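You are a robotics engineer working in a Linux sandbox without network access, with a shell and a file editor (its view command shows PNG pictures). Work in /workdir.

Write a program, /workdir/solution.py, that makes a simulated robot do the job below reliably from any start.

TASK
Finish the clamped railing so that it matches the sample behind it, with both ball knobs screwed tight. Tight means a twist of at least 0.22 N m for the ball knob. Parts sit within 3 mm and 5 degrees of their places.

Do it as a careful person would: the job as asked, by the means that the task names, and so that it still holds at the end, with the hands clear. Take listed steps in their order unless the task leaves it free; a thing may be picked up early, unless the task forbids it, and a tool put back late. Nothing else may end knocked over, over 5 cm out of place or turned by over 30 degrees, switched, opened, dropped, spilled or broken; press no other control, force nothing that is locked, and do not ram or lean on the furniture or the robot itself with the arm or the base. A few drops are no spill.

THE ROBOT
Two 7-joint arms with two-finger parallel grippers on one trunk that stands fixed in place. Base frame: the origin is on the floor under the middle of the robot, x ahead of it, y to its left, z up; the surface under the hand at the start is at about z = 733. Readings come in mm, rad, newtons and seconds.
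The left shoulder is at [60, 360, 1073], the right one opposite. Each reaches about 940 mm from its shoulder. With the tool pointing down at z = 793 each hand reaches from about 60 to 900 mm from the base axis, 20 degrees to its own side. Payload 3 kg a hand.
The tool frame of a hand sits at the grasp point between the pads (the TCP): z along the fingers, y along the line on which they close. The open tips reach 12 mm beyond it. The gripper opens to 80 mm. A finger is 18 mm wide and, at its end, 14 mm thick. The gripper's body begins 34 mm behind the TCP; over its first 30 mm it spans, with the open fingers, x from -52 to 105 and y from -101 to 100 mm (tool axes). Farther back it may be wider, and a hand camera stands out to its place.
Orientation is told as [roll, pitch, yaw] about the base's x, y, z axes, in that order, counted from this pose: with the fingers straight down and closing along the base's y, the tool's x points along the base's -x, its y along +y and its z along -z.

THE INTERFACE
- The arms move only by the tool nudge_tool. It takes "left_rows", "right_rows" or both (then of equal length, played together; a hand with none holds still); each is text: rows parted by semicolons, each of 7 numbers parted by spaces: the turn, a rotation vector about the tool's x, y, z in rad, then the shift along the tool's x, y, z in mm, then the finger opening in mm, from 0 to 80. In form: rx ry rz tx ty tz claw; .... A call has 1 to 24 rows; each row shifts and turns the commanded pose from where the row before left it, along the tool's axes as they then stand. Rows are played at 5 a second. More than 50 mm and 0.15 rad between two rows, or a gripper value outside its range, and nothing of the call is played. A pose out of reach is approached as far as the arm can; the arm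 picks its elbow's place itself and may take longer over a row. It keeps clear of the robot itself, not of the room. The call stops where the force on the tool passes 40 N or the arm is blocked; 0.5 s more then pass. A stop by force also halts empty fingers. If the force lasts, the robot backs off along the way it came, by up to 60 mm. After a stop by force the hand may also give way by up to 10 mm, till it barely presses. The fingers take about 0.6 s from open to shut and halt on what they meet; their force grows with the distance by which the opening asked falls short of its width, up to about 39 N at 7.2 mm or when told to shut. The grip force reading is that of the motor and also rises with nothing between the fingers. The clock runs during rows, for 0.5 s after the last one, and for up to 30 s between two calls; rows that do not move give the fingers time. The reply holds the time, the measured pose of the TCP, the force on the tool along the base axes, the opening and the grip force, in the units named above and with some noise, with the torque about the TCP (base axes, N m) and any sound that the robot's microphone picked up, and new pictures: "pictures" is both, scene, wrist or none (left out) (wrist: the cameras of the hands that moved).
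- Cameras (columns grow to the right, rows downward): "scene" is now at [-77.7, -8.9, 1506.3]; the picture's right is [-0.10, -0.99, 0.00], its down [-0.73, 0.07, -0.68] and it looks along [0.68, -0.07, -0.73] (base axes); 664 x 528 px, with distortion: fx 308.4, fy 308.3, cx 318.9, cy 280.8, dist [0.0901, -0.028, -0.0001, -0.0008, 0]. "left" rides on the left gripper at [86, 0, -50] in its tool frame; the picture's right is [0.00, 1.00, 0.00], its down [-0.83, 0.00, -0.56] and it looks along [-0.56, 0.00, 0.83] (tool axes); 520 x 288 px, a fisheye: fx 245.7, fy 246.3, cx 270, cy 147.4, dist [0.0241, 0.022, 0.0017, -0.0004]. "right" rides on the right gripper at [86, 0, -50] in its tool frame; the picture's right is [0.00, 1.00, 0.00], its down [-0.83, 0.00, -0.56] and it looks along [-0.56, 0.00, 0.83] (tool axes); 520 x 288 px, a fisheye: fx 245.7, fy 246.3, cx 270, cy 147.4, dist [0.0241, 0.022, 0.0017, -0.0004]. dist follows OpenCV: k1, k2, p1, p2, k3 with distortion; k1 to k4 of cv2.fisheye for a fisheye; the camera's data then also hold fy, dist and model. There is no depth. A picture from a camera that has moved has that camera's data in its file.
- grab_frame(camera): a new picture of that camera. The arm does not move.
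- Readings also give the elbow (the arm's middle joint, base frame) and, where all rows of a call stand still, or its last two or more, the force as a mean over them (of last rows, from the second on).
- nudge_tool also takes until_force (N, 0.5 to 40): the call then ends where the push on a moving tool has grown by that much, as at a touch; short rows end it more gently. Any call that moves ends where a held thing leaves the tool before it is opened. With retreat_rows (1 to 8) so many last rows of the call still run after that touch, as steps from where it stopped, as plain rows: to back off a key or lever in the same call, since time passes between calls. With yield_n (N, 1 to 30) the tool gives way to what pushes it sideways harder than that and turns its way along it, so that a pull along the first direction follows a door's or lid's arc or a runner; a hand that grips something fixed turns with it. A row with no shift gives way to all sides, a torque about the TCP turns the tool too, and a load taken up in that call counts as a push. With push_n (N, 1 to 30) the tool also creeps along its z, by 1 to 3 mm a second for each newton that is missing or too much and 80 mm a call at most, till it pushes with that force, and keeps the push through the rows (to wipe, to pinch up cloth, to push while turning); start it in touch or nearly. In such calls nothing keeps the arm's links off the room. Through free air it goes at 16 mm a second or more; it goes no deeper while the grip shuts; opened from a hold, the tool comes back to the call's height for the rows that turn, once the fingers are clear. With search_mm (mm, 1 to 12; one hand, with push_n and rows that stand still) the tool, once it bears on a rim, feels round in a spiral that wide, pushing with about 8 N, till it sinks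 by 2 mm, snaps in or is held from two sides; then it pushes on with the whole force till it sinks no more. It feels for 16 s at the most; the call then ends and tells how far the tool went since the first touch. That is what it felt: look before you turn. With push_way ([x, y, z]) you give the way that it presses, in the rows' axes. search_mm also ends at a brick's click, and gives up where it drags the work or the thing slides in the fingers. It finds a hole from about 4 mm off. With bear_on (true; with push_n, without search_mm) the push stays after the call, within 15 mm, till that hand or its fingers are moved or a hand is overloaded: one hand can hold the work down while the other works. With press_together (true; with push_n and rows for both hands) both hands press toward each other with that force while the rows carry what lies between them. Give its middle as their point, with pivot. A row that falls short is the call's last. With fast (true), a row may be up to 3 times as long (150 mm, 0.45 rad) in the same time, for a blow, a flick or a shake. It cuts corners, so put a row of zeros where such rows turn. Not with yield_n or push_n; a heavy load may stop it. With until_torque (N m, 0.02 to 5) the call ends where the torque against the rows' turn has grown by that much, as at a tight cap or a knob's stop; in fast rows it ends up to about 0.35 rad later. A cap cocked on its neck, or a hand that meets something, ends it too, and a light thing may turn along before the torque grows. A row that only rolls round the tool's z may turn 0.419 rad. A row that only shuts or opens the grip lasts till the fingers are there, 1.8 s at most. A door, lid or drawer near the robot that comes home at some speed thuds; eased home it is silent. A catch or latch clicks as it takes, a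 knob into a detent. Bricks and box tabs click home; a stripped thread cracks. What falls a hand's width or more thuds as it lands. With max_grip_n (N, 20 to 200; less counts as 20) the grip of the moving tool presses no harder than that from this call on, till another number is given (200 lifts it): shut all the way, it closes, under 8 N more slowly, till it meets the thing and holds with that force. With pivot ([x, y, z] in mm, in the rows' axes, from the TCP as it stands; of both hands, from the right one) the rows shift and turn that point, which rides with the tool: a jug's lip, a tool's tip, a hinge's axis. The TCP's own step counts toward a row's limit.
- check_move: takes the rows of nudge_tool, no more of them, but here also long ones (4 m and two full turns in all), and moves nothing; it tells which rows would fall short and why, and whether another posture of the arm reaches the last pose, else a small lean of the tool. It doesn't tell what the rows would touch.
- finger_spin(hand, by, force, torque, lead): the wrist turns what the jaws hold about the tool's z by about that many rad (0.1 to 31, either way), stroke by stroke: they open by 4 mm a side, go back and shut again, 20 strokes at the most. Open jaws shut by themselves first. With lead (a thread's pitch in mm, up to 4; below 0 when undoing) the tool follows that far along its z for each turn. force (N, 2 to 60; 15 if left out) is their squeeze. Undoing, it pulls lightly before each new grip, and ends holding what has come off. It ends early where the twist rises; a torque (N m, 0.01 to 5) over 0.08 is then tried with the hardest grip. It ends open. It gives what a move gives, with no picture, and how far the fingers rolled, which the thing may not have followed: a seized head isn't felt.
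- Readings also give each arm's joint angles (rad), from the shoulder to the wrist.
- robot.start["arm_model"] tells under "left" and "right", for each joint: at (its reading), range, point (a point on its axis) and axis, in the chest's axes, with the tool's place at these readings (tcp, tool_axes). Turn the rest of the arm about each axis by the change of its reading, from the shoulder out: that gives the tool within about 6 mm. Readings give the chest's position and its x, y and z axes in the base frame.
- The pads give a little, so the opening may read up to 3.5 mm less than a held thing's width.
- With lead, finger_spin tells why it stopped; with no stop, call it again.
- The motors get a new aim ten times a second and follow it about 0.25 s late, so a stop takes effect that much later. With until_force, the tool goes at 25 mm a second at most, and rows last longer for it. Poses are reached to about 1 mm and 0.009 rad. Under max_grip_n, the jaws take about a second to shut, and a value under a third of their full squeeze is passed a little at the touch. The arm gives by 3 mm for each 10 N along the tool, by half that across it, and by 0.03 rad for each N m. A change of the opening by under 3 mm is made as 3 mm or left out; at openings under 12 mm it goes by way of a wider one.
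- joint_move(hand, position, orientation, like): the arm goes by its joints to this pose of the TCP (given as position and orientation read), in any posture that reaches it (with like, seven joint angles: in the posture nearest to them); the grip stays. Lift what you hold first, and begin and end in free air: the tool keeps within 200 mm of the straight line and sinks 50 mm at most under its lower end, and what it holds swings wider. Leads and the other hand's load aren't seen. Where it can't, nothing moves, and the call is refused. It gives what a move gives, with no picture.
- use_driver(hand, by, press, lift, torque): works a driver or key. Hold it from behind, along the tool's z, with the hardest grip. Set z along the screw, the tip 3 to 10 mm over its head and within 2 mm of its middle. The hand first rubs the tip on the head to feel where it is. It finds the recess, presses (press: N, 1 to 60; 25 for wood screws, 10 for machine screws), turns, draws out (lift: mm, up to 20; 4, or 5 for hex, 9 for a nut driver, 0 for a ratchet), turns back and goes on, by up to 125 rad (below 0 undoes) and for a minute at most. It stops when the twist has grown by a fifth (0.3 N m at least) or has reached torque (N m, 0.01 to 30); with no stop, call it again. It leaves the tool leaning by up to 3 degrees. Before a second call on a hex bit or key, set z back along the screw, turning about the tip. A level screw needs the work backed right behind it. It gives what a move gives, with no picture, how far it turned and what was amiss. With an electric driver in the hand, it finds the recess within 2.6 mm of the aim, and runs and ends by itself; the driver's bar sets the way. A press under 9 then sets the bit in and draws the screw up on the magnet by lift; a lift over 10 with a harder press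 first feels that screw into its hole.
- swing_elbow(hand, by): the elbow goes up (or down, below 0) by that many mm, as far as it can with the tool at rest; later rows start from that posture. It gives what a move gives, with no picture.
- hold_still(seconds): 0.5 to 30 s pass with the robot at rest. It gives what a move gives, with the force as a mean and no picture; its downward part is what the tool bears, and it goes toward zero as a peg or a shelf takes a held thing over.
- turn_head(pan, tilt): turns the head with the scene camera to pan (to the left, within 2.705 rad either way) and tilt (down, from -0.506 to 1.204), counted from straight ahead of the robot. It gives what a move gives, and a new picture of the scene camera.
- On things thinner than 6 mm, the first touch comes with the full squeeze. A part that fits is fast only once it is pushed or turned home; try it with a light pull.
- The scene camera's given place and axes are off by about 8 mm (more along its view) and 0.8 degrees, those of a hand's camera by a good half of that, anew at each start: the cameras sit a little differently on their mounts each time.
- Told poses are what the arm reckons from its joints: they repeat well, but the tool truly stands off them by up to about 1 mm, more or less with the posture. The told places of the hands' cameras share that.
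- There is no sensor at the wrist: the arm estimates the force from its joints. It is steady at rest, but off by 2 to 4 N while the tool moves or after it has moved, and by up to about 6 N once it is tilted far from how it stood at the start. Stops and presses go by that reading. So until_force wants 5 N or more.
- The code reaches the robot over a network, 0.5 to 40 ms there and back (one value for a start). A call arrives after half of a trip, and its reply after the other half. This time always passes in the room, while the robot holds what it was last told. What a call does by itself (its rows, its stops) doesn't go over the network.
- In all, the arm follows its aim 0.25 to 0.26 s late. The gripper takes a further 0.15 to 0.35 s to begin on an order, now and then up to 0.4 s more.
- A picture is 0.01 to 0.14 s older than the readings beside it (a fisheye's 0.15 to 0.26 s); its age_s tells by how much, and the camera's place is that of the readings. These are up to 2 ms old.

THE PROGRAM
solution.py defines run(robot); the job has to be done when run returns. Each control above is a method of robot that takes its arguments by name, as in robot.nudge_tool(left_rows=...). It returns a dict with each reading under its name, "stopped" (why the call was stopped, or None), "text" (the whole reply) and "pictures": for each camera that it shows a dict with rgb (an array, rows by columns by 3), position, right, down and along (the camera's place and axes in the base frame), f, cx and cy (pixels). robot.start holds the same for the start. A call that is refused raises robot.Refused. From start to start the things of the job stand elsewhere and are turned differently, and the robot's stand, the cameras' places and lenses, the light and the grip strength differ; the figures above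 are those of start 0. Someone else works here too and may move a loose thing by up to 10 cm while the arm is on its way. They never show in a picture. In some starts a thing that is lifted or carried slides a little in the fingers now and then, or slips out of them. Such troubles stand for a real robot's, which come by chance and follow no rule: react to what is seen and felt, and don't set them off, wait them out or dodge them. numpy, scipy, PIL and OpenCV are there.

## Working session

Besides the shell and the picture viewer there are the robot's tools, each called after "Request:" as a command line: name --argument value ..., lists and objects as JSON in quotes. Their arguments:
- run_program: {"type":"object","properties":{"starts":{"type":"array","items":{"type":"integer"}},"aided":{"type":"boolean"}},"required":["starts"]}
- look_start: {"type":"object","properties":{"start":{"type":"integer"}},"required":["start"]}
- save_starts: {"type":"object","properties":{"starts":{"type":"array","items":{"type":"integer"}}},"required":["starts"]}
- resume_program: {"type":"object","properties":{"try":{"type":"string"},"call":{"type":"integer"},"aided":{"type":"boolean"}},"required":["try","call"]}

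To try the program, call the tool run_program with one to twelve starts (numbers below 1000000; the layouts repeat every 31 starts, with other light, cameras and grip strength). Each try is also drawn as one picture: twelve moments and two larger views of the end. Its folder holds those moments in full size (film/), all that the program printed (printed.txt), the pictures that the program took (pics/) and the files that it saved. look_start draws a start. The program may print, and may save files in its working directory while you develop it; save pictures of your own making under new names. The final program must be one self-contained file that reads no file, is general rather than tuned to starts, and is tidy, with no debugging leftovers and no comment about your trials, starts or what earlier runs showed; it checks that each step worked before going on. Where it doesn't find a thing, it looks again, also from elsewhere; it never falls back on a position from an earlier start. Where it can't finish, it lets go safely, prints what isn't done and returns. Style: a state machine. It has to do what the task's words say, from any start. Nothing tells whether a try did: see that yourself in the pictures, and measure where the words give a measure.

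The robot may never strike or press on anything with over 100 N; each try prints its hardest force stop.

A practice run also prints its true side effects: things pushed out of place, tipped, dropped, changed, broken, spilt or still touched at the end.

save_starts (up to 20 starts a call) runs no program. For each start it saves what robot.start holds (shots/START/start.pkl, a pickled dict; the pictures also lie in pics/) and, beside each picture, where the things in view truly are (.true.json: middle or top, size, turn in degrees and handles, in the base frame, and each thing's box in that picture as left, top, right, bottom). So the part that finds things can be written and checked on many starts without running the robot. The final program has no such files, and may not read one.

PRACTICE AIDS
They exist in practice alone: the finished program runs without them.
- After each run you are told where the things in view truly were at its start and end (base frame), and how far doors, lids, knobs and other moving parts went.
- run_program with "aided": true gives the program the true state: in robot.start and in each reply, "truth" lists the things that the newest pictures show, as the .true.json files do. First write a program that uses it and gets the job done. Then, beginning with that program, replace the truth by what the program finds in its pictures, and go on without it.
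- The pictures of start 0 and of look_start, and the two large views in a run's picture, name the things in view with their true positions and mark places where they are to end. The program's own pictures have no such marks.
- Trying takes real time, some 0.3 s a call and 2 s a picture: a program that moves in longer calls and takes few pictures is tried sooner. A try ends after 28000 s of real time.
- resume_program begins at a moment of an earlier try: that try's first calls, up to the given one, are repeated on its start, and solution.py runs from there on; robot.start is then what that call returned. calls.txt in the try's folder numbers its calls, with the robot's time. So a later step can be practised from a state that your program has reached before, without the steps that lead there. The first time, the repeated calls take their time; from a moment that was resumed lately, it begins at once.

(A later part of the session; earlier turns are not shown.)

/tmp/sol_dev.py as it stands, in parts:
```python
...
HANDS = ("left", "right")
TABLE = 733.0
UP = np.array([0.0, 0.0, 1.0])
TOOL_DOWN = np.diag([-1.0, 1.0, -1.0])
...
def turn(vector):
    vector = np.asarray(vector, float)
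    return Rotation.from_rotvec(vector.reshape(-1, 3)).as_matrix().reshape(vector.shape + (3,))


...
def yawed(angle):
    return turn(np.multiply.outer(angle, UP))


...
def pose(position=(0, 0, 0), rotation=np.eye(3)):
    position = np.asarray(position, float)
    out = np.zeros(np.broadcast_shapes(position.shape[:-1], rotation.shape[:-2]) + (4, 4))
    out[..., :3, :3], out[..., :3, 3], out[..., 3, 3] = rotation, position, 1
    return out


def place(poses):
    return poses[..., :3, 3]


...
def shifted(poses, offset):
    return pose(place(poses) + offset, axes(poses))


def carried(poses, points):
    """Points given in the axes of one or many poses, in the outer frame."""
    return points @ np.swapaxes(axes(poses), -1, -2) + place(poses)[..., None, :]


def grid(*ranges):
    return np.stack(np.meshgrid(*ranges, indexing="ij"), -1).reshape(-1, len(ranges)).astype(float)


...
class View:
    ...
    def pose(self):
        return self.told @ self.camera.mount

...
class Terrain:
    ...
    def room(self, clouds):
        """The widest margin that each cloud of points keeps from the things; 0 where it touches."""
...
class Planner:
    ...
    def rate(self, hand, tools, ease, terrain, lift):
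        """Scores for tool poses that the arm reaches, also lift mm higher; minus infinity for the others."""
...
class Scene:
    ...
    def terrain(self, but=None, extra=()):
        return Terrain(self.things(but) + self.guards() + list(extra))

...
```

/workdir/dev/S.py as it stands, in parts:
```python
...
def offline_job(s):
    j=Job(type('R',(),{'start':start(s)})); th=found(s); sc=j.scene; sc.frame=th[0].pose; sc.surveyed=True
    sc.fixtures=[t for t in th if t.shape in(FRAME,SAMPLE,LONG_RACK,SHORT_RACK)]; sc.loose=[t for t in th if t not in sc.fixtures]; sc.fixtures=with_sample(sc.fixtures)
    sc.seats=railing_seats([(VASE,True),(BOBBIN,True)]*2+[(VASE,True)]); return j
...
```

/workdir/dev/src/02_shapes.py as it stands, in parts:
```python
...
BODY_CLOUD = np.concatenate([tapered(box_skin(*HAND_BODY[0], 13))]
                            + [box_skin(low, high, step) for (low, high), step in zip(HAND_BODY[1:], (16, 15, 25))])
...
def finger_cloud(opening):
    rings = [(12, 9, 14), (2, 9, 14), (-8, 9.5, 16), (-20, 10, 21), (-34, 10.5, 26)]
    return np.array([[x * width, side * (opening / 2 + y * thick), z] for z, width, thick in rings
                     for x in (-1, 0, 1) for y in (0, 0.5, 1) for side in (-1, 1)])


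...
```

```bash
cd /workdir/dev; cat S.py; echo ------; cat t18.py; echo ------; cat t37.py; echo -----; cat t58.py; echo ----; cat tail_log.py; cat ed.py build.py rs.py
```

```text
import sys,pickle,json,time,glob; sys.path.insert(0,'/workdir/dev')
import build
import os
open(f'/tmp/sol_dev{os.getpid()}','w').write(build.source()); os.replace(f'/tmp/sol_dev{os.getpid()}','/tmp/sol_dev.py'); sys.dont_write_bytecode=True; sys.path.insert(0,'/tmp')
from sol_dev import *
import sol_dev
np.set_printoptions(suppress=True,linewidth=200,precision=2)
NOBOX=solids([])
def overlay(view,items,boxes=(),sc=3,crop=None,reach=2.5):
    im=np.clip(view.rgb*150,0,255); im=(255*(im/255)**0.75).astype(np.uint8)[...,::-1]
    im=cv2.resize(im,None,fx=sc,fy=sc,interpolation=cv2.INTER_CUBIC); allp=[]
    for shape,at in items:
        e=find_edges(view,shape,at,boxes,reach)
        if not len(e.points): continue
        px=view.project(carried(at,e.points))[0]; allp.append(px)
        for p,t,w,d in zip(px,e.targets,e.weights,e.due):
            cv2.circle(im,tuple(((p+.5)*sc).astype(int)),1,(0,255,0) if w>.3 else (0,0,255) if d else (255,128,0),-1)
            if w>.3: cv2.line(im,tuple(((p+.5)*sc).astype(int)),tuple(((t+.5)*sc).astype(int)),(0,255,255),1)
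    if crop is not None and allp:
        p=np.concatenate(allp); a=np.maximum(p.min(0)-crop,0)*sc; b=(p.max(0)+crop)*sc; im=im[int(a[1]):int(b[1]),int(a[0]):int(b[0])]
    return im[::-1,::-1].copy() if view.fisheye else im
def sheet(ims,path='/workdir/dev/a.png',W=1900):
    rows=[];cur=[];w=0
    for i in ims:
        if cur and w+i.shape[1]>W: rows.append(cur);cur=[];w=0
        cur.append(i); w+=i.shape[1]+4
    rows.append(cur); out=[]
    for r in rows:
        H=max(i.shape[0] for i in r); x=np.hstack([cv2.copyMakeBorder(i,0,H-i.shape[0]+4,0,4,0) for i in r]); out.append(x)
    Wm=max(o.shape[1] for o in out); cv2.imwrite(path,np.vstack([cv2.copyMakeBorder(o,0,0,0,Wm-o.shape[1],0) for o in out]))
def true_thing(t):
    n=t['name']; c=np.array(t['centre'],float); yaw=np.radians(t['yaw']); tilt=np.radians(t['tilt'])
    if n=='top rail': return Thing(RAIL,pose(c,yawed(yaw)))
    R=yawed(yaw)@turn([tilt,0,0])
    if n.startswith('ball'): return Thing(KNOB,pose(c+4*R[:,2],R))
    return Thing(VASE if n.startswith('brown') else BOBBIN,pose(c,R))
def start(s): return pickle.load(open(f'/workdir/shots/{s}/start.pkl','rb'))
def arms_of(st):
    chest=pose(st['chest position'],np.array(st['chest axes']).T)
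    return {h:Arm(st['arm_model'][h],chest) for h in HANDS}
def truth(s):
    d={}
    for c in('scene','left','right'):
        for t in json.load(open(f'/workdir/shots/{s}/pics/000_{c}.true.json'))['things']: d[tuple(t['centre'])]=t
    ts=list(d.values()); te=sorted([x['centre'] for x in ts if x['name'].startswith('teal')])
    x0,y0=te[0][0]+30,te[0][1]+310
    F=pose([x0,y0,769],yawed(np.pi/2))
    parts=[true_thing(t) for t in ts if t['name'].split()[0] in('brown','teal','top','ball')]
    fixed=[Thing(FRAME,F),Thing(LONG_RACK,pose([x0,y0+310,743])),Thing(SHORT_RACK,pose([x0+5,y0-310,743])),Thing(SAMPLE,pose([x0+260,y0,827],yawed(np.pi/2)))]
    return F,parts,fixed
def load_views(s):
    f=sorted(glob.glob(f'/workdir/runs/*_start{s}/views.pkl'))[-1]; d=pickle.load(open(f,'rb'))
    class R: start=d['start']
    rig=Rig(R); out=[]
    for t,n,p,b,r in d['views']: rig.readings.update(r); out.append((t,n,rig.view(n,p),r))
    return rig,out
def found(s):
    return [Thing(getattr(sol_dev,n),p) for n,p in pickle.load(open(f'/tmp/found{s}.pkl','rb'))]
def gs(h): return f"{h.hand[0]}({h.grip.along},{np.degrees(h.grip.pitch):.0f},t{np.degrees(np.arcsin(h.tool[2,1])):.0f}{',k%.0f'%np.degrees(h.grip.skew) if h.grip.skew else ''})o{h.opening:.0f}s{h.score:.1f}"
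def with_sample(th):
    sm=[t for t in th if t.shape is SAMPLE]
    if sm and not any(t.shape is VASE and np.linalg.norm(place(t.pose)-place(sm[0].pose))<200 and upright(t.pose) and t.pose[2,3]>880 for t in th):
        th=th+[Thing(sh,sm[0].pose@pose([x,0,75])) for x,sh in zip(SLOT_X,[VASE,BOBBIN,VASE,BOBBIN,VASE])]
    return th
def things_of(b):
    if isinstance(b,list): return [Thing(getattr(sol_dev,n),p) for n,p in b]
    P,H=b; out=[]; i=0
    while i<len(H):
        if np.allclose(H[i],VASE.halves[0],atol=.3):
            sh=VASE if H[i+2,2]>25 else BOBBIN; n=8 if sh is VASE else 9
        else:
            sh=next(sh for sh in(FRAME,SAMPLE,KNOB,RAIL,LONG_RACK,SHORT_RACK) if len(H)-i>=len(sh.halves) and np.allclose(H[i:i+len(sh.halves)],sh.halves,atol=1)); n=len(sh.halves)
        out.append(Thing(sh,P[i]@inverse(sh.middles[0]))); i+=n
    return with_sample(out)
class Dump:
    def __init__(s,run):
        f=sorted(glob.glob(f'/workdir/runs/*{run}/dump.pkl'))[-1]; s.d=pickle.load(open(f,'rb')); s.cams={}
        for n,(w,o) in s.d['cams'].items(): c=s.cams[n]=Camera(np.ones(6),w); c.adjust(o)
    def view(s,k):
        n,p,png,told,b=s.d['views'][k]; return View(dict(p,rgb=cv2.imdecode(png,1)),told,s.cams[n],b)
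    def fit(s,k):
        n,g,p,vs,b=s.d['fits'][k]; b=things_of(b); return getattr(sol_dev,n),g,p,[s.view(i) for i in vs],b
    def show(s,*ks,sc=1.8,crop=None,guess=False):
        ims=[]
        for k in ks:
            sh,g,p,vs,b=s.fit(k); ims+=[overlay(v,[(sh,g if guess else p)],b,sc=sc,crop=crop) for v in vs]
        sheet(ims)
    def job(s,k):
        n,c,F,fx,lo,se,r=s.d['states'][k]; j=Job(type('R',(),{'start':s.d['start']})); j.rig.readings.update(r); j.rig.aims={h:j.rig.tool(h) for h in HANDS}
        sc=j.scene; sc.frame=F; sc.surveyed=True; sc.fixtures=with_sample([Thing(getattr(sol_dev,n),p) for n,p in fx]); sc.loose=[Thing(getattr(sol_dev,n),p,l) for n,p,l in lo]
        sc.seats=railing_seats([(VASE,True),(BOBBIN,True)]*2+[(VASE,True)])
        for seat,(f,t) in zip(sc.seats,se): seat.part=Thing(seat.shape,F@seat.local) if f else None; seat.tight=t
        return j
def offline_job(s):
    j=Job(type('R',(),{'start':start(s)})); th=found(s); sc=j.scene; sc.frame=th[0].pose; sc.surveyed=True
    sc.fixtures=[t for t in th if t.shape in(FRAME,SAMPLE,LONG_RACK,SHORT_RACK)]; sc.loose=[t for t in th if t not in sc.fixtures]; sc.fixtures=with_sample(sc.fixtures)
    sc.seats=railing_seats([(VASE,True),(BOBBIN,True)]*2+[(VASE,True)]); return j
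def teleport(j,h,tool,q=None):
    r=j.rig; q=r.arms[h].solve(tool[None])[0][0] if q is None else q
    r.readings.update({h+'_position':place(tool),h+'_orientation':Rotation.from_matrix(axes(tool)@TOOL_DOWN).as_euler('xyz'),h+'_joint angles':q}); r.aims[h]=tool
------
# offline dry run of the whole plan (no physics)
from S import *
def dry(s):
    j=offline_job(s); sc,rig=j.scene,j.rig; out=[]; hist=[]; nm={VASE:'VASE',BOBBIN:'BOBBIN',KNOB:'KNOB',RAIL:'RAIL'}; t0=time.time()
    def travel(hand,goal,terrain,load=None,opening=None):
        p=rig.route(hand,goal,terrain,load,opening)
        if p is None: return False
        teleport(j,hand,goal,rig.arms[hand].follow(rig.joints(hand),p)[-1]); return True
    rig.travel=travel
    for it in range(35):
        for h in HANDS: teleport(j,h,rig.rest_pose(h)); rig.readings[h+'_gripper_width']=80
        if not sc.open_seats(): out.append('DONE'); break
        hist.append([(nm[t.shape],t.pose,t.laid) for t in sc.loose]); pickle.dump(hist,open(f'/tmp/hist{s}.pkl','wb'))
        T=sc.terrain(); step=next((st for st in j.tactics.steps() if j.feasible(st,T)),None)
        if step is None: out.append('STUCK'); break
        if os.environ.get('V'): print('  ',out[-1:],f'{time.time()-t0:.0f}s',flush=True)
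        j.step=step; h=step.hold; tag=step.part.shape.name[:2]+gs(h); out+=['^']*bool(step.start)
        if step.stroke is not None: step.part.pose=shifted(step.part.pose,step.shift); step.part.shoves+=1; out.append(f'SHOVE{step.shift[:2].round()}'+tag); continue
        step.start and teleport(j,h.hand,*step.start); travel(h.hand,approach_stops(h.tool)[0],T); sc.loose.remove(step.part); j.held=inverse(h.tool)@h.part_pose; rig.readings[h.hand+'_gripper_width']=h.grip.width-1
        want=step.seat
        try: n=j.carry().__name__
        except Setback as e: out.append(tag+'!!'+str(e)); break
        if n=='fit': step.seat.part=step.part; step.part.pose=sc.frame@step.seat.local; out.append((tag if h.score<1 or step.hold.score<0.5 else tag[:3])+(f'>{step.hold.score:.1f}' if step.hold.score<0.5 else '>'))
        else: step.part.pose=step.hold.part_pose; step.part.laid=True; sc.loose.append(step.part); out.append((tag if h.score<1 else tag[:3])+('_NOSEAT' if want else '_'))
    print(s,' '.join(out),f'{time.time()-t0:.0f}s',flush=True)
for s in map(int,sys.argv[1:]): dry(s)
------
from S import *
s=int(sys.argv[1]); j=offline_job(s); sc,rig=j.scene,j.rig
for h in HANDS: teleport(j,h,rig.rest_pose(h))
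part=max([t for t in sc.loose if t.shape is VASE],key=lambda t:t.pose[0,3]); sc.loose=[t for t in sc.loose if t is part or t.shape is BOBBIN]; T=sc.terrain(part)
S_=Shoving(j.planner,part,T); print(place(part.pose),S_.ways)
f=lambda p:(str(int(np.clip(p*2+4,0,9))) if p>-9 else 'x')
for r in range(int(sys.argv[2]),int(sys.argv[3])):
    line=''
    for d in range(int(sys.argv[4]),int(sys.argv[5]),2):
        if S_.jam((d,r))>S_.jam((0,0)): line+=' .   '; continue
        k=best_score(j.planner.picks(Thing(VASE,S_.moved((d,r))),T))
        line+=''.join(f(S_.along(np.array([(d,r),(d+a,r+b)]))[1].max()) for a,b in((1,0),(0,-1)))+('/'+f(k)+' ' if k>-9 else '   ')
    print(f'{r:3d}',line)
-----
from S import *
# pick-score map for the corridor baluster: t58 layout yawchange
s=int(sys.argv[1]); j=offline_job(s); sc,rig=j.scene,j.rig
part=min([t for t in sc.loose if t.shape is VASE and t.pose[0,3]>sc.frame[0,3]],key=lambda t:abs(t.pose[1,3]-sc.frame[1,3])); sc.loose=[]; T=sc.terrain(); F=place(sc.frame)
sm=[t for t in sc.fixtures if t.shape is SAMPLE][0]; print('part',(place(part.pose)-F).round(),'axis yaw',np.degrees(np.arctan2(part.pose[1,2],part.pose[0,2])).round(),'sample',(place(sm.pose)-F).round())
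f=lambda p:(str(int(np.clip(p*2+4,0,9))) if p>-9 else '-')
ys=range(240,-281,-20)
for yaw in map(float,sys.argv[2:]):
    print('yaw',yaw,' y from 240 to -280 step 20')
    for dx in range(92,40,-8):
        line=''
        for dy in ys:
            p=resting(VASE,F[0]+dx,F[1]+dy,np.radians(yaw),True)
            if not T.room(footprint(VASE,p)): line+=' .'; continue
            line+=' '+f(best_score(j.planner.all_picks(Thing(VASE,p),T)))
        print('%3d'%dx,line,flush=True)
----
import pickle as _pk, time as _tm
np.set_printoptions(suppress=True,linewidth=200,precision=1)
_LOG=[]; _V=[]; _J={}
_init=Rig.__init__
def _init2(self,robot): _J['start']=robot.start; _init(self,robot)
Rig.__init__=_init2
def _log(*a):
    t=_J['job'].rig.readings.get('time_s',0) if 'job' in _J else 0
    with open('log.txt','a') as f: f.write(f"[{t:.0f}s c{_J.get('calls',0)}] "+' '.join(str(x) for x in a)+'\n')
def _gs(h): return f"{h.hand[0]}({h.grip.along},{np.degrees(h.grip.pitch):.0f},t{np.degrees(np.arcsin(h.tool[2,1])):.0f}{',k%.0f'%np.degrees(h.grip.skew) if h.grip.skew else ''})o{h.opening:.0f}s{h.score:.1f}"
_NAMES={FRAME:'FRAME',SAMPLE:'SAMPLE',VASE:'VASE',BOBBIN:'BOBBIN',KNOB:'KNOB',RAIL:'RAIL',LONG_RACK:'LONG_RACK',SHORT_RACK:'SHORT_RACK'}
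_call=Rig.call
def _call2(self,control,**a):
    _J['calls']=_J.get('calls',0)+1
    r=_call(self,control,**a)
    if r.get('stopped') or control=='finger_spin' or r.get('sound') or r.get('sounds'):
        h=a.get('hand') or ('left' if 'left_rows' in a else 'right')
        _log('   ',control,h,{k:v for k,v in a.items() if 'rows' not in k and k!='hand'},'->',r.get('stopped'),np.array(r[h+'_position']),'F',np.array(r[h+'_contact_force']),'w',r[h+'_gripper_width'],r.get('fingers rolled',''),r.get('sound',''),r.get('sounds',''))
    return r
Rig.call=_call2
_view=Rig.view
def _view2(self,name,picture):
    v=_view(self,name,picture); v.index=len(_V)
    _V.append((name,{k:x for k,x in picture.items() if k!='rgb'},cv2.imencode('.png',np.asarray(picture['rgb']))[1],v.told,v.robot_boxes)); return v
Rig.view=_view2
_FITS=[]
_fit=fit_shape
def fit_shape(shape,guess,views,boxes,prior,*a,**k):
    f=_fit(shape,guess,views,boxes,prior,*a,**k)
    import sys; who=sys._getframe(1).f_code.co_name
    if who in('refit','fitted','confirm','anchor','calibrate'):
        _FITS.append((_NAMES[shape],guess,f.pose,[v.index for v in views],[(_NAMES[t.shape],t.pose) for t in boxes]))
        _log(f'      fit#{len(_FITS)-1}',who,_NAMES[shape],[v.index for v in views],f'sup {f.support:.2f} n {f.count} err {f.error:.1f} moved',place(f.pose)-place(guess),f'{apart(shape,f.pose,guess):.1f}')
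    return f
_gone=Scene.gone
def _gone2(self,thing,views):
    g=_gone(self,thing,views)
    if g: _FITS.append((_NAMES[thing.shape],thing.pose,thing.pose,[v.index for v in views],[(_NAMES[t.shape],t.pose) for t in self.things(thing)])); _log(f'      GONE fit#{len(_FITS)-1}',thing.shape.name,place(thing.pose),[v.index for v in views])
    return g
Scene.gone=_gone2
_glide=Rig.glide
def _glide2(self,hand,goal,*a,**k):
    import sys; r=_glide(self,hand,goal,*a,**k)
    if sys._getframe(1).f_code.co_name=='shove': _log('      glide',place(goal),'at',place(self.tool(hand)),'F',self.force(hand))
    return r
Rig.glide=_glide2
_hi=Job.home_in
def _hi2(self):
    r=_hi(self); h=self.step.hold.hand; q=self.rig.joints(h); a=self.rig.arms[h]
    if self.step.stroke is not None or self.step.start: _log('    q',np.round(q,2).tolist(),'solve',np.round(a.solve(self.rig.tool(h)[None])[0][0],2).tolist())
    return r
Job.home_in=_hi2
_lower=Job.lower
def _lower2(self,*a):
    r=_lower(self,*a); _log('    lower ->',round(r,1)); return r
Job.lower=_lower2
def run(robot):
    job,first=restore(robot) if 'restore' in globals() else (Job(robot),'study')
    _J['job']=job; state=getattr(job,first); states=[]
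    try:
        while state:
            n=state.__name__; st=job.step; t0=_tm.process_time()
            _log(n.upper(),*((st.part.shape.name,place(st.part.pose),_gs(st.hold),'seat' if st.seat else '','SWING' if st.start else '',(st.stroke[-1],st.shift) if st.stroke is not None else '') if st and n in('pick','shove','fit','lay_down') else ()))
            sc=job.scene; states.append((n,_J.get('calls',0),sc.frame,[(_NAMES[t.shape],t.pose) for t in sc.fixtures],[(_NAMES[t.shape],t.pose,t.laid) for t in sc.loose],[(s.part is not None,s.tight) for s in sc.seats],{k:x for k,x in job.rig.readings.items() if k not in('pictures','text')}))
            try: state=state()
            except Setback as e: _log('SETBACK',e); state=job.recover(e)
            if _tm.process_time()-t0>15: _log(f'    cpu {_tm.process_time()-t0:.0f}')
    finally:
        _pk.dump({'views':_V,'fits':_FITS,'states':states,'cams':{n:(c.white,c.offset) for n,c in job.rig.cameras.items()},'start':dict(job.rig.readings,**_J['start'])},open('dump.pkl','wb'))
def sub(f,a,b,n=1):
    import glob
    p=glob.glob('/workdir/dev/src/'+f+'*')[0] if f[0].isdigit() else '/workdir/dev/'+f; s=open(p).read(); assert s.count(a)>=1,(f,a)
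    if n==1: assert s.count(a)==1,(f,a,s.count(a))
    open(p,'w').write(s.replace(a,b))
def between(f,a,z,b):
    "replace from a up to (not including) z"
    import glob
    p=glob.glob('/workdir/dev/src/'+f+'*')[0] if f[0].isdigit() else '/workdir/dev/'+f; s=open(p).read(); assert s.count(a)==1,(f,a,s.count(a))
    i=s.index(a); k=s.index(z,i+1) if z else len(s); open(p,'w').write(s[:i]+b+s[k:])
import glob,sys
def source(dev=None):
    s='\n\n'.join(open(f).read().rstrip('\n')+'\n' for f in sorted(glob.glob('/workdir/dev/src/*.py')))
    for d in dev or []: s+='\n\n'+open(f'/workdir/dev/{d}.py').read()
    return s
if __name__=='__main__':
    s=source(sys.argv[1:]); compile(s,'solution.py','exec'); open('/workdir/solution.py','w').write(s); print(len(s.split('\n')),'lines')
# rs.py run call -> tail_state.py (state 'choose' at that call)
from S import *
import base64,zlib
D=Dump(sys.argv[1]); st=[s for s in D.d['states'] if s[1]==int(sys.argv[2])][-1]
s0=dict(D.d['start']); s0.pop('truth',None); s0['pictures']={n:dict(p,rgb=np.asarray(p['rgb'])*0+128) for n,p in s0['pictures'].items()}
blob=base64.b64encode(zlib.compress(pickle.dumps((s0,st,D.d['cams'])))).decode()
open('/workdir/dev/tail_state.py','w').write(f'''
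def restore(robot):
    import pickle,zlib,base64
    s0,(n,c,F,fx,lo,se,r),cams=pickle.loads(zlib.decompress(base64.b64decode("{blob}")))
    j=Job(type('R',(),{{'start':s0}})); rig=j.rig; rig.robot=robot; rig.readings.update(r); rig.readings.update(robot.start); G=globals()
    rig.aims={{h:rig.tool(h) for h in HANDS}}; rig.openings={{h:min(rig.width(h),80) for h in HANDS}}
    for k,(w,o) in cams.items(): rig.cameras[k].white=w; rig.cameras[k].adjust(o)
    sc=j.scene; sc.frame=F; sc.surveyed=True; sc.fixtures=[Thing(G[n],p) for n,p in fx]; sc.loose=[Thing(G[n],p,l) for n,p,l in lo]
    sc.seats=railing_seats([(VASE,True),(BOBBIN,True)]*2+[(VASE,True)])
    for seat,(f,t) in zip(sc.seats,se): seat.part=Thing(seat.shape,F@seat.local) if f else None; seat.tight=t
    return j,n
''')
print(st[0],st[1],len(blob))
```

```bash
cd /workdir/dev; export OMP_NUM_THREADS=1 OPENBLAS_NUM_THREADS=1; ls /tmp/found*.pkl | wc -l; cp -r src /tmp/src_v7; nohup python3 t18.py $(seq 0 30) > /tmp/t18_all.txt 2>&1 &
sleep 1; cd /workdir/dev; python3 t58.py 25 90 -90; python3 t58.py 27 90 -90
```

```text
31
part [ 65.  78. -20.] axis yaw -103.0 sample [177.  89.  60.]
yaw 90.0  y from 240 to -280 step 20
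 92  . 0 0 - - - - - - - - - - - - - - - - - - - 3 3 0 3 4
 84  . . 1 - - - - - - - - - - - - - - - - - 2 - 4 4 4 4 5
 76  . . 2 2 2 - - - - - - - - - - - - - - - 2 - 4 . . . .
 68  . . 3 3 3 - - - - - - - - - - - - 0 0 - 3 4 5 . . . .
 60  . . 5 4 1 - - - - - - - - - - 0 0 - - 0 2 4 4 . . . .
 52  . . 5 5 2 - - - - - - - - - - - - - - - 2 5 4 . . . .
 44  . . 5 . 0 - - - - - - - - - - - - - - - 1 5 5 . . . .
yaw -90.0  y from 240 to -280 step 20
 92  - 0 - - - - - - - - - - - - - - - - - - - - 1 - 1 2 5
 84  . . 1 - - - - - - - - - - - - - - - - - 1 1 2 3 3 . .
 76  . . 2 - - - - - - - - - - - - - - - 2 1 2 2 4 . . . .
 68  . . 4 0 - - - - - - - - - 1 - - - - 2 2 1 4 4 . . . .
 60  . . 4 4 0 - - - - - - 0 0 0 1 - 0 0 - 1 0 4 5 . . . .
 52  . . 5 5 1 - - - - - - - - - - - - - - - 1 5 5 . . . .
 44  . . 6 4 1 - - - - - - - - - - - - - - - 2 5 5 . . . .
part [ 70.  17. -20.] axis yaw -82.0 sample [176.  -2.  59.]
yaw 90.0  y from 240 to -280 step 20
 92  . 7 6 6 5 3 1 - - - - - - - - - - - - 5 5 6 7 6 7 6 7
 84  . . 5 6 5 4 3 - - - - - - - - - - - - 2 5 7 7 6 6 6 7
 76  . . 6 6 4 6 3 - - - - - - - - - - - - 3 5 6 6 . . . .
 68  . . 5 6 4 5 2 - - - - - - - - - - - - 3 4 6 6 . . . .
 60  . . 6 6 4 3 - - - - - - - - - - - - - 2 4 6 6 . . . .
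 52  . . 6 6 5 - - - - - - - - - - - - - - - 4 6 6 . . . .
 44  . . 6 . 5 - - - - - - - - - - - - - - - 4 6 6 . . . .
yaw -90.0  y from 240 to -280 step 20
 92  . 6 7 5 5 1 - - - - - - - - - - - - - 4 4 6 5 7 6 6 7
 84  . . 7 6 5 2 - - - - - - - - - - - - - 4 4 6 5 7 . . .
 76  . . 6 6 5 4 - - - - - - - - - - - - - 5 4 6 5 . . . .
 68  . . 6 6 4 3 - - - - - - - - - - - - 1 5 4 6 5 . . . .
 60  . . 6 6 4 2 - - - - - - - - - - - - - 3 4 6 6 . . . .
 52  . . 6 6 4 - - - - - - - - - - - - - - - 5 6 6 . . . .
 44  . . 6 6 4 - - - - - - - - - - - - - - - . 6 6 . . . .
```

```bash
cd /workdir/dev; cat t36.py; cat tail_drag.py; ls /workdir/runs/026_start25 /workdir/runs/026_start25/film
```

```text
from S import *
from t13 import draw
ims=[]
for s in map(int,sys.argv[1:]):
    th=found(s); im=draw(th,sc=1.2); cv2.putText(im,f'{s} {place(th[0].pose)[:2].round()}',(10,20),0,.6,(0,0,0)); ims.append(im)
sheet(ims)
np.set_printoptions(suppress=True,linewidth=200,precision=1)
def run(robot):
    j,_=restore(robot); sc,rig=j.scene,j.rig; sc.park(); rng=np.random.default_rng(1)
    part=min((t for t in sc.loose if t.shape is VASE),key=lambda t:t.pose[0,3]); home=place(part.pose)+[15,0,0]
    def true(hand):
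        r=rig.call('grab_frame',camera=hand); L=r['truth'] if isinstance(r['truth'],list) else r['truth']['things']
        c=[t for t in L if t['name'].startswith('brown')]
        t=min(c,key=lambda t:np.linalg.norm(t['centre']-place(part.pose)))
        v=rig.view(hand,r['pictures'][hand]); part.pose=pose(t['centre'],axes(part.pose)); p=part.pose
        fits=[fit_shape(VASE,pose(place(p),yawed(w)@axes(p)),[v],sc.things(part),lambda at:np.append((place(at)-place(p))/.5,(at[2,2]+.04)/.004),(14,8,5,3,2)) for w in(0,-.2,.2)]
        part.pose=max(fits,key=lambda f:f.count).pose
        return part.pose,v
    down=pose(rotation=turn([0,-np.pi/2,0]))
    trials=[(al,r,p,y,m) for al,r in((37,7.5),(-31,16.8)) for p in(0,14,29,43) for y in ((0,90) if p==0 else (0,45,60,90)) for m in ('len','roll','len')]
    for al,rad,p,y,m in [trials[i] for i in rng.permutation(len(trials))]:
        T=sc.terrain(part); a=unit(part.pose[:3,2]*[1,1,0]); c=np.cross(a,UP); d=home-place(part.pose)
        way=30*a*np.sign(d@a+.01) if m=='len' else 6*(2 if al<0 else 1.52)*c*np.sign(d@c+.01)
        tools=[]
        for yy,pp in itertools.product({y,-y,180+y,180-y},{p,-p}):
            tip=pose([rad,0,al],turn([np.radians(yy),0,0])@turn([0,np.radians(pp),0]))@down
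            tools.append(spun_level(part.pose)@tip@pose([9*np.sign(np.round(tip[0,0],3)),0,-12]))
        tools=np.array(tools)
        if m=='roll': tools=shifted(tools,-(way-6*unit(way))/2)
        ease=np.minimum(T.room(carried(tools,hand_cloud(0))),T.room(carried(shifted(tools,way),hand_cloud(0))))
        opts=sorted([(-min(s1,s2),h,k) for h in HANDS for k,(s1,s2) in enumerate(zip(j.planner.rate(h,tools,ease,T,35),j.planner.rate(h,shifted(tools,way),ease,T,35))) if min(s1,s2)>-np.inf],key=lambda o:o[0]-2*(o[1]=='right'))
        try:
            for sco,h,k in opts:
                if np.linalg.norm(place(rig.tool(other_hand(h)))-place(rig.rest_pose(other_hand(h))))>20: rig.park(other_hand(h),sc.terrain())
                if rig.reaches(h,approach_stops(tools[k]),sc.terrain(),opening=0): break
            else: print('none',al,p,y); continue
            tool=tools[k]; rig.travel(h,approach_stops(tool)[0],sc.terrain(),opening=0); old=part.pose; P0,v=true(h); tool=aligning(VASE,old,part.pose)@tool
            rig.glide(h,shifted(tool,5*UP),until_force=15); f0=rig.force(h)
            st=rig.glide(h,shifted(tool,-9*UP),(1.5,.05),until_force=8); z=place(rig.tool(h))-place(tool); f1=rig.force(h)
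            rig.glide(h,shifted(rig.aims[h],-2.5*UP)); f2=rig.force(h); s0=place(rig.tool(h))
            st2=rig.glide(h,shifted(rig.aims[h],way),(4,.05),until_force=18); f3=rig.force(h); went=place(rig.tool(h))-s0
            rig.glide(h,shifted(rig.aims[h],8*UP),(2,.05)); rig.glide(h,shifted(rig.aims[h],85*UP)); P1,v=true(h)
            dp=carried(P1,np.array([[0,0,al]]))[0]-carried(P0,np.array([[0,0,al]]))[0]; lean=-tool[:3,2]
            print(f'{m:4} al {al} p {p} y {y} {h[0]} lean a{lean@a:.1f} c{lean@c:.1f} touch {bool(st):d} z {z[2]:.1f} Fz {f2[2]-f0[2]:.0f} {f3[2]-f0[2]:.0f} stop {bool(st2):d} went {went@a:.0f} {went@c:.0f} part {dp@a:.0f} {dp@c:.0f} turn {np.degrees(turn_vector(axes(aligning(VASE,P0,P1)))[2]):.0f}')
        except Setback as e: print('setback',e); rig.glide(h,shifted(rig.aims[h],60*UP))
/workdir/runs/026_start25:
calls.txt
dump.pkl
film
film.png
log.txt
pics
printed.txt
solution.py

/workdir/runs/026_start25/film:
00_0s.png
01_35s.png
02_65s.png
03_120s.png
04_183s.png
05_269s.png
06_348s.png
07_461s.png
08_584s.png
09_716s.png
10_758s.png
11_797s.png
```

View /workdir/runs/026_start25/film.png

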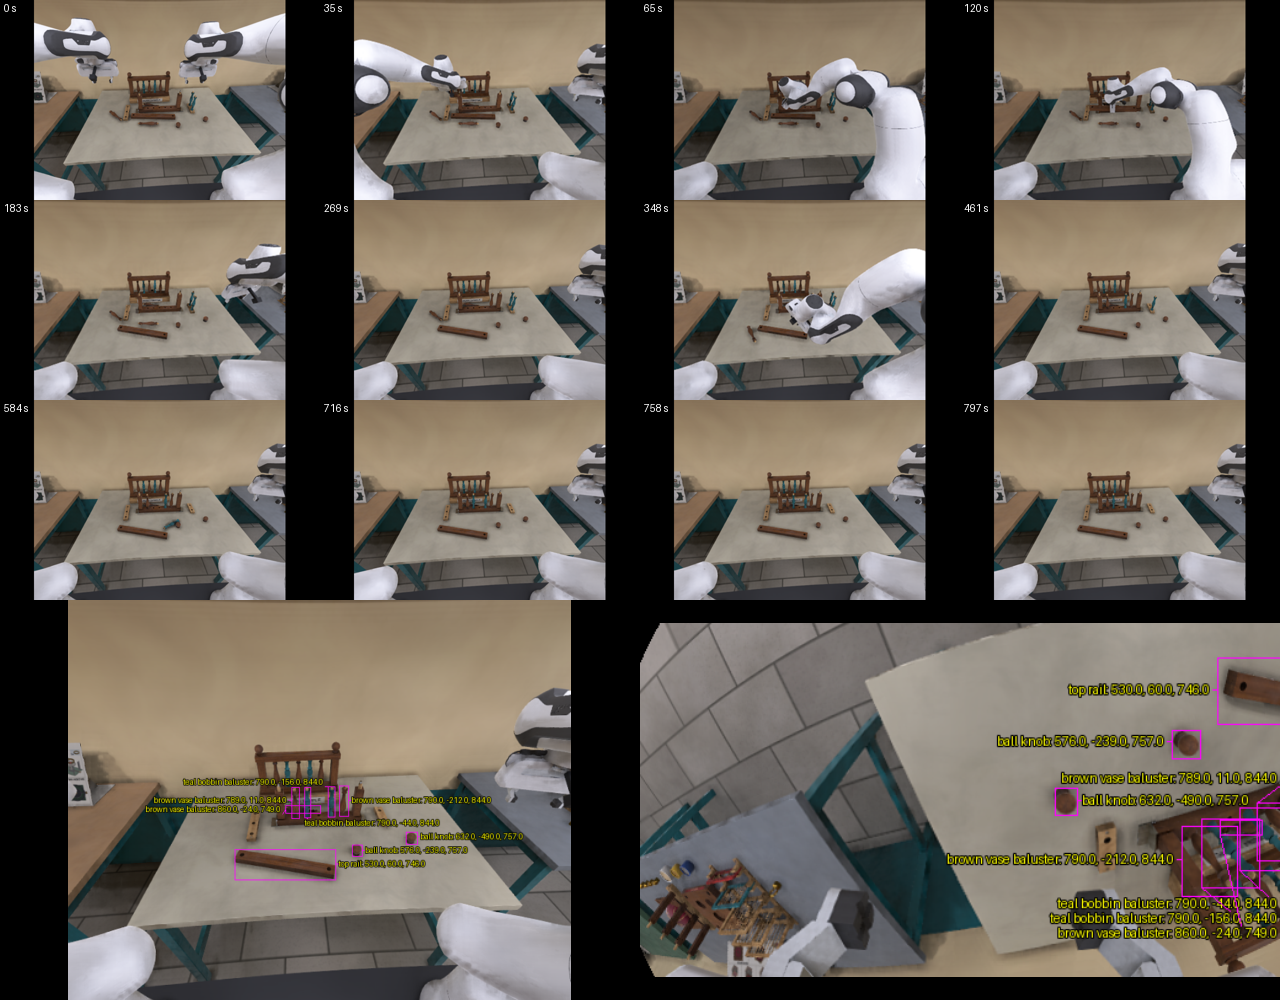

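```bash
cd /workdir/dev; export OMP_NUM_THREADS=1 OPENBLAS_NUM_THREADS=1; python3 t36.py 25 27; cat t13.py | head -30
```

```text
from S import *
def draw(th,hands=(),sc=0.9):
    F=place(th[0].pose); im=np.full((int(620*sc),int(700*sc),3),255,np.uint8)
    def px(p): return np.stack([(F[1]+480-p[...,1])*sc,(F[0]+390-p[...,0])*sc],-1).astype(np.int32)
    for t in th:
        for pc in t.shape.pieces:
            c=carried(t.pose,pc.corners); col=(0,0,200) if c[:,2].max()>850 else (90,90,90)
            cv2.polylines(im,[cv2.convexHull(px(c))],True,col,1)
    for tool,op in hands:
        for p in px(carried(tool,hand_cloud(op))): cv2.circle(im,tuple(p),1,(0,160,0),-1)
    return im
if __name__=='__main__':
  ims=[]
  for s in map(int,sys.argv[1:]):
    th=found(s); F=th[0].pose; P=Planner(arms_of(start(s))); t0=time.time()
    im=draw(th); cv2.putText(im,f'{s} {place(F)[:2].round()}',(10,20),0,.6,(0,0,0)); ims.append(im)
    for p in th:
        if p.shape is VASE:
            T=Terrain([q for q in th if q is not p]); f=P.holds(p.shape,p.pose,T)
            if f and f[0].ease>2: continue
            poses=spun_level(p.pose)@spins(VASE,p.pose); G=GRIPS[VASE]
            tools=off_table(np.array([poses@g.tool for g in G])); e=np.array([P.ease(t,g.width,T)[0] for t,g in zip(tools,G)]).ravel(); tools=tools.reshape(-1,4,4)
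            k=np.flatnonzero(e>0); line=f'{s} {(place(p.pose)-place(F)).round()} free {len(k)}'
            for h in HANDS:
                if len(k):
                    q,sl=P.arms[h].solve(tools[k]); r=T.room(P.arms[h].links(q)); line+=f' {h}: reach {(sl>.04).sum()} linkroom {sorted(set(r[sl>.04]))}'
            print(line)
  sheet(ims)
```

View /workdir/dev/a.png

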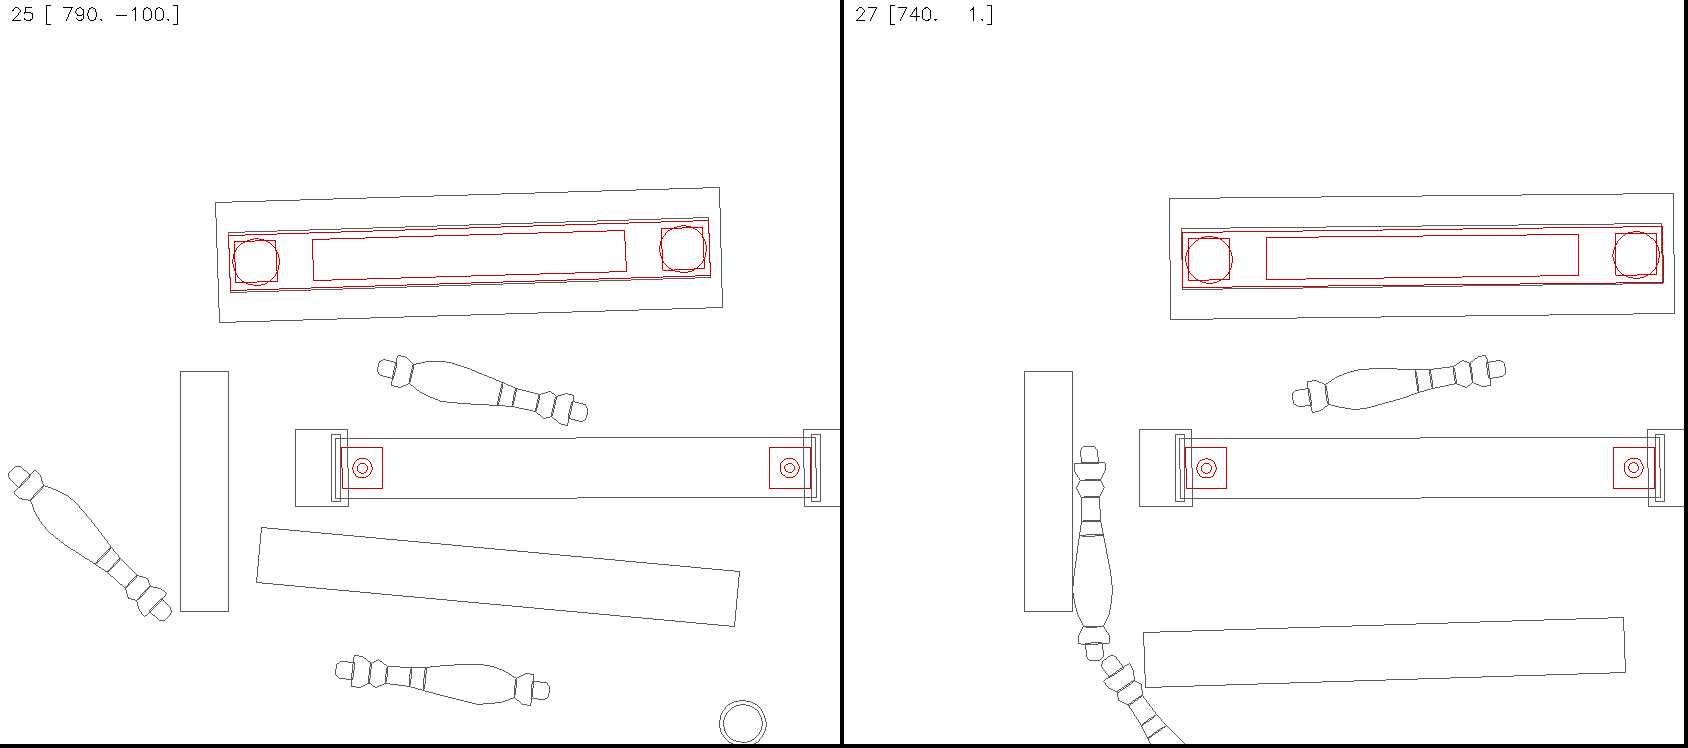

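```bash
cd /workdir/dev; export OMP_NUM_THREADS=1 OPENBLAS_NUM_THREADS=1; cat > t59.py <<'EOF'
from S import *
# where can a fingertip be (low, in the corridor)?  t59 layout dx
s=int(sys.argv[1]); j=offline_job(s); sc,rig=j.scene,j.rig; sc.loose=[]; T=sc.terrain(); F=place(sc.frame)
ys=np.arange(200,-201,-10)
print('      ',''.join(f'{y//10:4d}' for y in ys[::2]))
for dx in map(float,sys.argv[2:]):
  for tipz in (4,24):
   for opening,side in ((0,0),(80,1),(80,-1)):
    for hand in HANDS:
        line=''
        ang=grid(np.radians([-30,-15,0,15,30,150,165,180,195,210]),np.arange(-6,7)/8,[0])
        R=yawed(ang[:,0])@turn(ang[:,1:2]*[0,1,0])@TOOL_DOWN
        for y in ys:
            t=pose([F[0]+dx,F[1]+y,TABLE+tipz],R)
            t=shifted(t,9*np.abs(np.sin(ang[:,1:2]))*UP-12*R[:,:,2]-side*47*np.sign(R[:,1,1:2])*R[:,:,1])
            ease=np.minimum(T.room(carried(t,np.concatenate([finger_cloud(opening),BODY_CLOUD]))),12)
            sco=j.planner.rate(hand,t,ease*(ease>1),T,35); k=sco.argmax()
            line+=' '+(str(int(abs(ang[k,1])*8)) if sco[k]>-9 else '-')
        print(f'{dx:.0f} z{tipz:2d} o{opening:2d} {side:2d} {hand[0]}',line)
EOF
python3 t59.py 25 55 70 85; python3 t59.py 27 55 70 85; cat /tmp/t18_all.txt
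```

```text
         20  18  16  14  12  10   8   6   4   2   0  -2  -4  -6  -8 -10 -12 -14 -16 -18 -20
55 z 4 o 0  0 l  - - - - - - - - - - - - - - - - - - - - - - - - - - - - - - - - - - - - - - - - -
55 z 4 o 0  0 r  - - - - - - - - - - - - - - 3 3 3 3 2 2 2 2 2 2 2 2 2 2 2 1 - - - - - - - - - - -
55 z 4 o80  1 l  - - - - - - - - - - - - - - - - - - - - - - - - - - - - - - - - - - - - - - - - -
55 z 4 o80  1 r  - - - - - - - - - - 3 3 3 3 2 2 2 2 2 2 2 3 3 3 1 - - - - - - - - - - - - - - - -
55 z 4 o80 -1 l  - - - - - - - - - - - - - - - - - - - - - - - - - - - - - - - - - - - - - - - - -
55 z 4 o80 -1 r  - - - - - - - - - - - - - - - - - - - - 3 3 3 3 2 2 2 2 2 2 3 3 - - - - - - - - -
55 z24 o 0  0 l  - - - - - - - - - - - - - - - 6 5 6 - - - - - - - - - - - - - - - - - - - - - - -
55 z24 o 0  0 r  - - - - - - - - - - - - 6 4 5 3 3 3 3 2 2 2 2 2 2 2 2 1 1 1 - - - - - - - - - - -
55 z24 o80  1 l  - - - - - - - - - - 6 6 - - - - - - - - - - - - - - - - - - - - - - - - - - - - -
55 z24 o80  1 r  - - - - - - - - 6 5 5 3 3 3 3 2 2 2 2 2 2 3 1 1 1 - - - - - - - - - - - - - - - -
55 z24 o80 -1 l  - - - - - - - - - - - - - - - - - - - - 6 - - - - - - - - - - - - - - - - - - - -
55 z24 o80 -1 r  - - - - - - - - - - - - - - - - - - - - 3 3 3 3 3 2 2 2 2 2 2 4 5 - - - - - - - -
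70 z 4 o 0  0 l  - - - - - - - - - - - - - - - - - - - - - - - - - - - - - - - - - - - - - - - - -
70 z 4 o 0  0 r  - - - - - - - - - - - - - - - 3 3 3 3 3 3 3 3 3 3 3 3 3 - - - - - - - - - - - - -
70 z 4 o80  1 l  - - - - - - - - - - - - - - - - - - - - - - - - - - - - - - - - - - - - - - - - -
70 z 4 o80  1 r  - - - - - - - - - - - - - - 3 3 3 3 3 3 3 1 - - - - - - - - - - - - - - - - - - -
70 z 4 o80 -1 l  - - - - - - - - - - - - - - - - - - - - - - - - - - - - - - - - - - - - - - - - -
70 z 4 o80 -1 r  - - - - - - - - - - - - - - - - - - - - - - - 3 3 3 3 3 3 3 3 1 1 1 - - - - - - -
70 z24 o 0  0 l  - - - - - - - - - - - - - - - - - - - - - - - - - - - - - - - - - - - - - - - - -
70 z24 o 0  0 r  - - - - - - - - - - - - 6 4 4 4 4 4 4 4 4 4 4 4 4 4 4 4 1 1 - - - - - - - - - - -
70 z24 o80  1 l  - - - - - - - - - - - - - - - - - - - - - - - - - - - - - - - - - - - - - - - - -
70 z24 o80  1 r  - - - - - - - - 6 5 5 4 4 4 4 4 4 4 4 4 2 2 2 2 - - - - - - - - - - - - - - - - -
70 z24 o80 -1 l  - - - - - - - - - - - - - - - - - - - - - - - - - - - - - - - - - - - - - - - - -
70 z24 o80 -1 r  - - - - - - - - - - - - - - - - - - - 3 4 4 4 4 4 4 4 4 4 2 5 5 2 1 - - - - - - -
85 z 4 o 0  0 l  - - - - - - - - - - - - - - - - - - - - - - - - - - - - - - - - - - - - - - - - -
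85 z 4 o 0  0 r  - - - - - - - - - - - - - - - - - - - - - - - - - - - - - - - - - - - - - - - - -
85 z 4 o80  1 l  - - - - - - - - - - - - - - - - - - - - - - - - - - - - - - - - - - - - - - - - -
85 z 4 o80  1 r  - - - - - - - - - - - - - - - - - - - - - - - - - - - - - - - - - - - - - - - - -
85 z 4 o80 -1 l  - - - - - - - - - - - - - - - - - - - - - - - - - - - - - - - - - - - - - - - - -
85 z 4 o80 -1 r  - - - - - - - - - - - - - - - - - - - - - - - - - - - - - - - - - - - - - - - - -
85 z24 o 0  0 l  - - - - - - - - - - - - - - - - - - - - - - - - - - - - - - - - - - - - - - - - -
85 z24 o 0  0 r  - - - - - - - - - - - - 6 5 5 5 5 5 5 5 5 5 5 5 5 5 5 5 5 - - - - - - - - - - - -
85 z24 o80  1 l  - - - - - - - - - - - - - - - - - - - - - - - - - - - - - - - - - - - - - - - - -
85 z24 o80  1 r  - - - - - - - - - 6 5 5 5 5 5 4 4 4 4 4 4 4 4 - - - - - - - - - - - - - - - - - -
85 z24 o80 -1 l  - - - - - - - - - - - - - - - - - - - - - - - - - - - - - - - - - - - - - - - - -
85 z24 o80 -1 r  - - - - - - - - - - - - - - - - - - 5 5 5 5 4 5 5 4 4 4 5 2 2 2 6 1 1 - - - - - -
         20  18  16  14  12  10   8   6   4   2   0  -2  -4  -6  -8 -10 -12 -14 -16 -18 -20
55 z 4 o 0  0 l  - - - - - - - - - - - - 0 0 1 1 1 3 3 3 3 3 3 3 3 3 3 - - - - - - - - - - - - - -
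55 z 4 o 0  0 r  - - - - - - - - - - - - - - 3 3 3 3 3 3 3 3 3 2 1 1 1 0 0 - - - - - - - - - - - -
55 z 4 o80  1 l  - - - - - - - - - 1 1 1 2 2 2 3 3 3 3 3 3 - - - - - - - - - - - - - - - - - - - -
55 z 4 o80  1 r  - - - - - - - - - - 3 3 3 3 3 3 3 2 2 2 1 1 1 - - - - - - - - - - - - - - - - - -
55 z 4 o80 -1 l  - - - - - - - - - - - - - - - - - - 1 1 1 1 2 2 3 3 3 3 3 3 3 - - - - - - - - - -
55 z 4 o80 -1 r  - - - - - - - - - - - - - - - - - - - - 3 3 3 3 3 3 3 2 2 1 1 1 - - - - - - - - -
55 z24 o 0  0 l  - - - - - - - - - - - 0 0 0 1 1 2 2 2 2 2 2 2 3 4 4 5 4 6 - - - - - - - - - - - -
55 z24 o 0  0 r  - - - - - - - - - - - - 6 4 5 4 4 4 2 2 2 2 2 2 2 1 1 0 0 0 - - - - - - - - - - -
55 z24 o80  1 l  - - - - - - - - 6 5 2 2 2 2 2 2 2 3 3 4 3 - - - - - - - - - - - - - - - - - - - -
55 z24 o80  1 r  - - - - - - - - 6 5 5 4 4 3 3 2 2 2 2 2 1 1 1 1 0 - - - - - - - - - - - - - - - -
55 z24 o80 -1 l  - - - - - - - - - - - - - - - - 1 1 1 1 2 2 2 2 2 2 2 3 4 3 5 5 6 - - - - - - - -
55 z24 o80 -1 r  - - - - - - - - - - - - - - - - - - - - 4 4 3 3 2 2 2 2 2 2 2 5 5 - - - - - - - -
70 z 4 o 0  0 l  - - - - - - - - - - - - - 1 1 1 3 3 3 3 3 3 3 3 3 3 3 - - - - - - - - - - - - - -
70 z 4 o 0  0 r  - - - - - - - - - - - - - - - - - - 3 3 3 3 3 3 3 3 3 3 - - - - - - - - - - - - -
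70 z 4 o80  1 l  - - - - - - - - 0 1 1 1 1 1 1 1 - - - - - - - - - - - - - - - - - - - - - - - - -
70 z 4 o80  1 r  - - - - - - - - - - - - - - - - - - 1 1 1 1 - - - - - - - - - - - - - - - - - - -
70 z 4 o80 -1 l  - - - - - - - - - - - - - - - - - - - 1 1 1 1 - - - - - - - - - - - - - - - - - -
70 z 4 o80 -1 r  - - - - - - - - - - - - - - - - - - - - - - - - - - 1 1 1 1 1 1 1 - - - - - - - -
70 z24 o 0  0 l  - - - - - - - - - - - - 1 1 4 4 2 2 2 2 4 4 4 4 4 4 4 5 6 - - - - - - - - - - - -
70 z24 o 0  0 r  - - - - - - - - - - - - 6 5 4 4 4 4 4 4 4 2 2 2 2 4 4 1 1 - - - - - - - - - - - -
70 z24 o80  1 l  - - - - - - - 0 0 2 1 2 2 2 2 2 2 2 4 5 5 3 5 - - - - - - - - - - - - - - - - - -
70 z24 o80  1 r  - - - - - - - - - 5 5 5 5 4 4 2 2 2 2 2 1 2 1 1 - - - - - - - - - - - - - - - - -
70 z24 o80 -1 l  - - - - - - - - - - - - - - - - - 1 1 2 2 2 2 2 2 2 4 4 4 5 5 5 - - - - - - - - -
70 z24 o80 -1 r  - - - - - - - - - - - - - - - - - - - 3 5 5 4 2 2 2 2 2 2 2 1 2 1 0 - - - - - - -
85 z 4 o 0  0 l  - - - - - - - - - - - - - - - - - - - - - - - - - - - - - - - - - - - - - - - - -
85 z 4 o 0  0 r  - - - - - - - - - - - - - - - - - - - - - - - - - - - - - - - - - - - - - - - - -
85 z 4 o80  1 l  - - - - - - - - - 1 1 1 - - - - - - - - - - - - - - - - - - - - - - - - - - - - -
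85 z 4 o80  1 r  - - - - - - - - - - - - - - - - - - - - - 1 1 - - - - - - - - - - - - - - - - - -
85 z 4 o80 -1 l  - - - - - - - - - - - - - - - - - - 1 1 - - - - - - - - - - - - - - - - - - - - -
85 z 4 o80 -1 r  - - - - - - - - - - - - - - - - - - - - - - - - - - - - - 1 1 1 - - - - - - - - -
85 z24 o 0  0 l  - - - - - - - - - - - - 5 5 5 2 2 5 5 5 5 5 5 5 5 5 5 5 6 - - - - - - - - - - - -
85 z24 o 0  0 r  - - - - - - - - - - - - 6 5 5 5 5 5 5 5 5 5 5 5 2 5 5 5 5 - - - - - - - - - - - -
85 z24 o80  1 l  - - - - - - - 1 1 1 1 2 2 2 2 5 5 5 5 4 5 5 5 - - - - - - - - - - - - - - - - - -
85 z24 o80  1 r  - - - - - - - - - 6 5 5 5 5 5 5 4 4 4 4 2 2 2 1 - - - - - - - - - - - - - - - - -
85 z24 o80 -1 l  - - - - - - - - - - - - - - - - - 1 2 2 2 5 4 4 4 5 5 5 5 5 5 6 6 - - - - - - - -
85 z24 o80 -1 r  - - - - - - - - - - - - - - - - - - 5 5 5 5 5 5 5 5 2 2 2 2 1 1 1 1 - - - - - - -
0 SHOVE[-12.  -3.]brr(-31,-29,t-1)o0s0.1 brr(-71,0,t-6)o40s0.5_ brl> brl> brl_ brl> ter> ter> tor> bar> bar> DONE 42s
1 ^ SHOVE[ 0. 13.]brr(-31,-14,t2)o0s1.6 SHOVE[ 0. 13.]brr(-31,-14,t2)o0s1.3 SHOVE[-5.  3.]brr(-31,-14,t2)o0s1.8 SHOVE[ 0. 13.]brr(-31,-14,t2)o0s1.8 SHOVE[ 0. 13.]brr(-31,-14,t2)o0s1.6 ^ SHOVE[-11.   5.]brr(37,0,t2)o0s2.4 brr(36,0,t-6)o24s0.5_ brl> brl> brl_ brl> ter> ter> tol> bar> bal> DONE 121s
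2 brl> brl_ brr> brl> ter> ter> tor> bar> bar_ bal> DONE 14s
3 SHOVE[-12.   1.]brr(-31,14,t-1)o0s0.3 brl(36,-15,t12)o24s0.5_ brr> brl> brl_ brl> ter> ter> tor> bar> bar> DONE 29s
```

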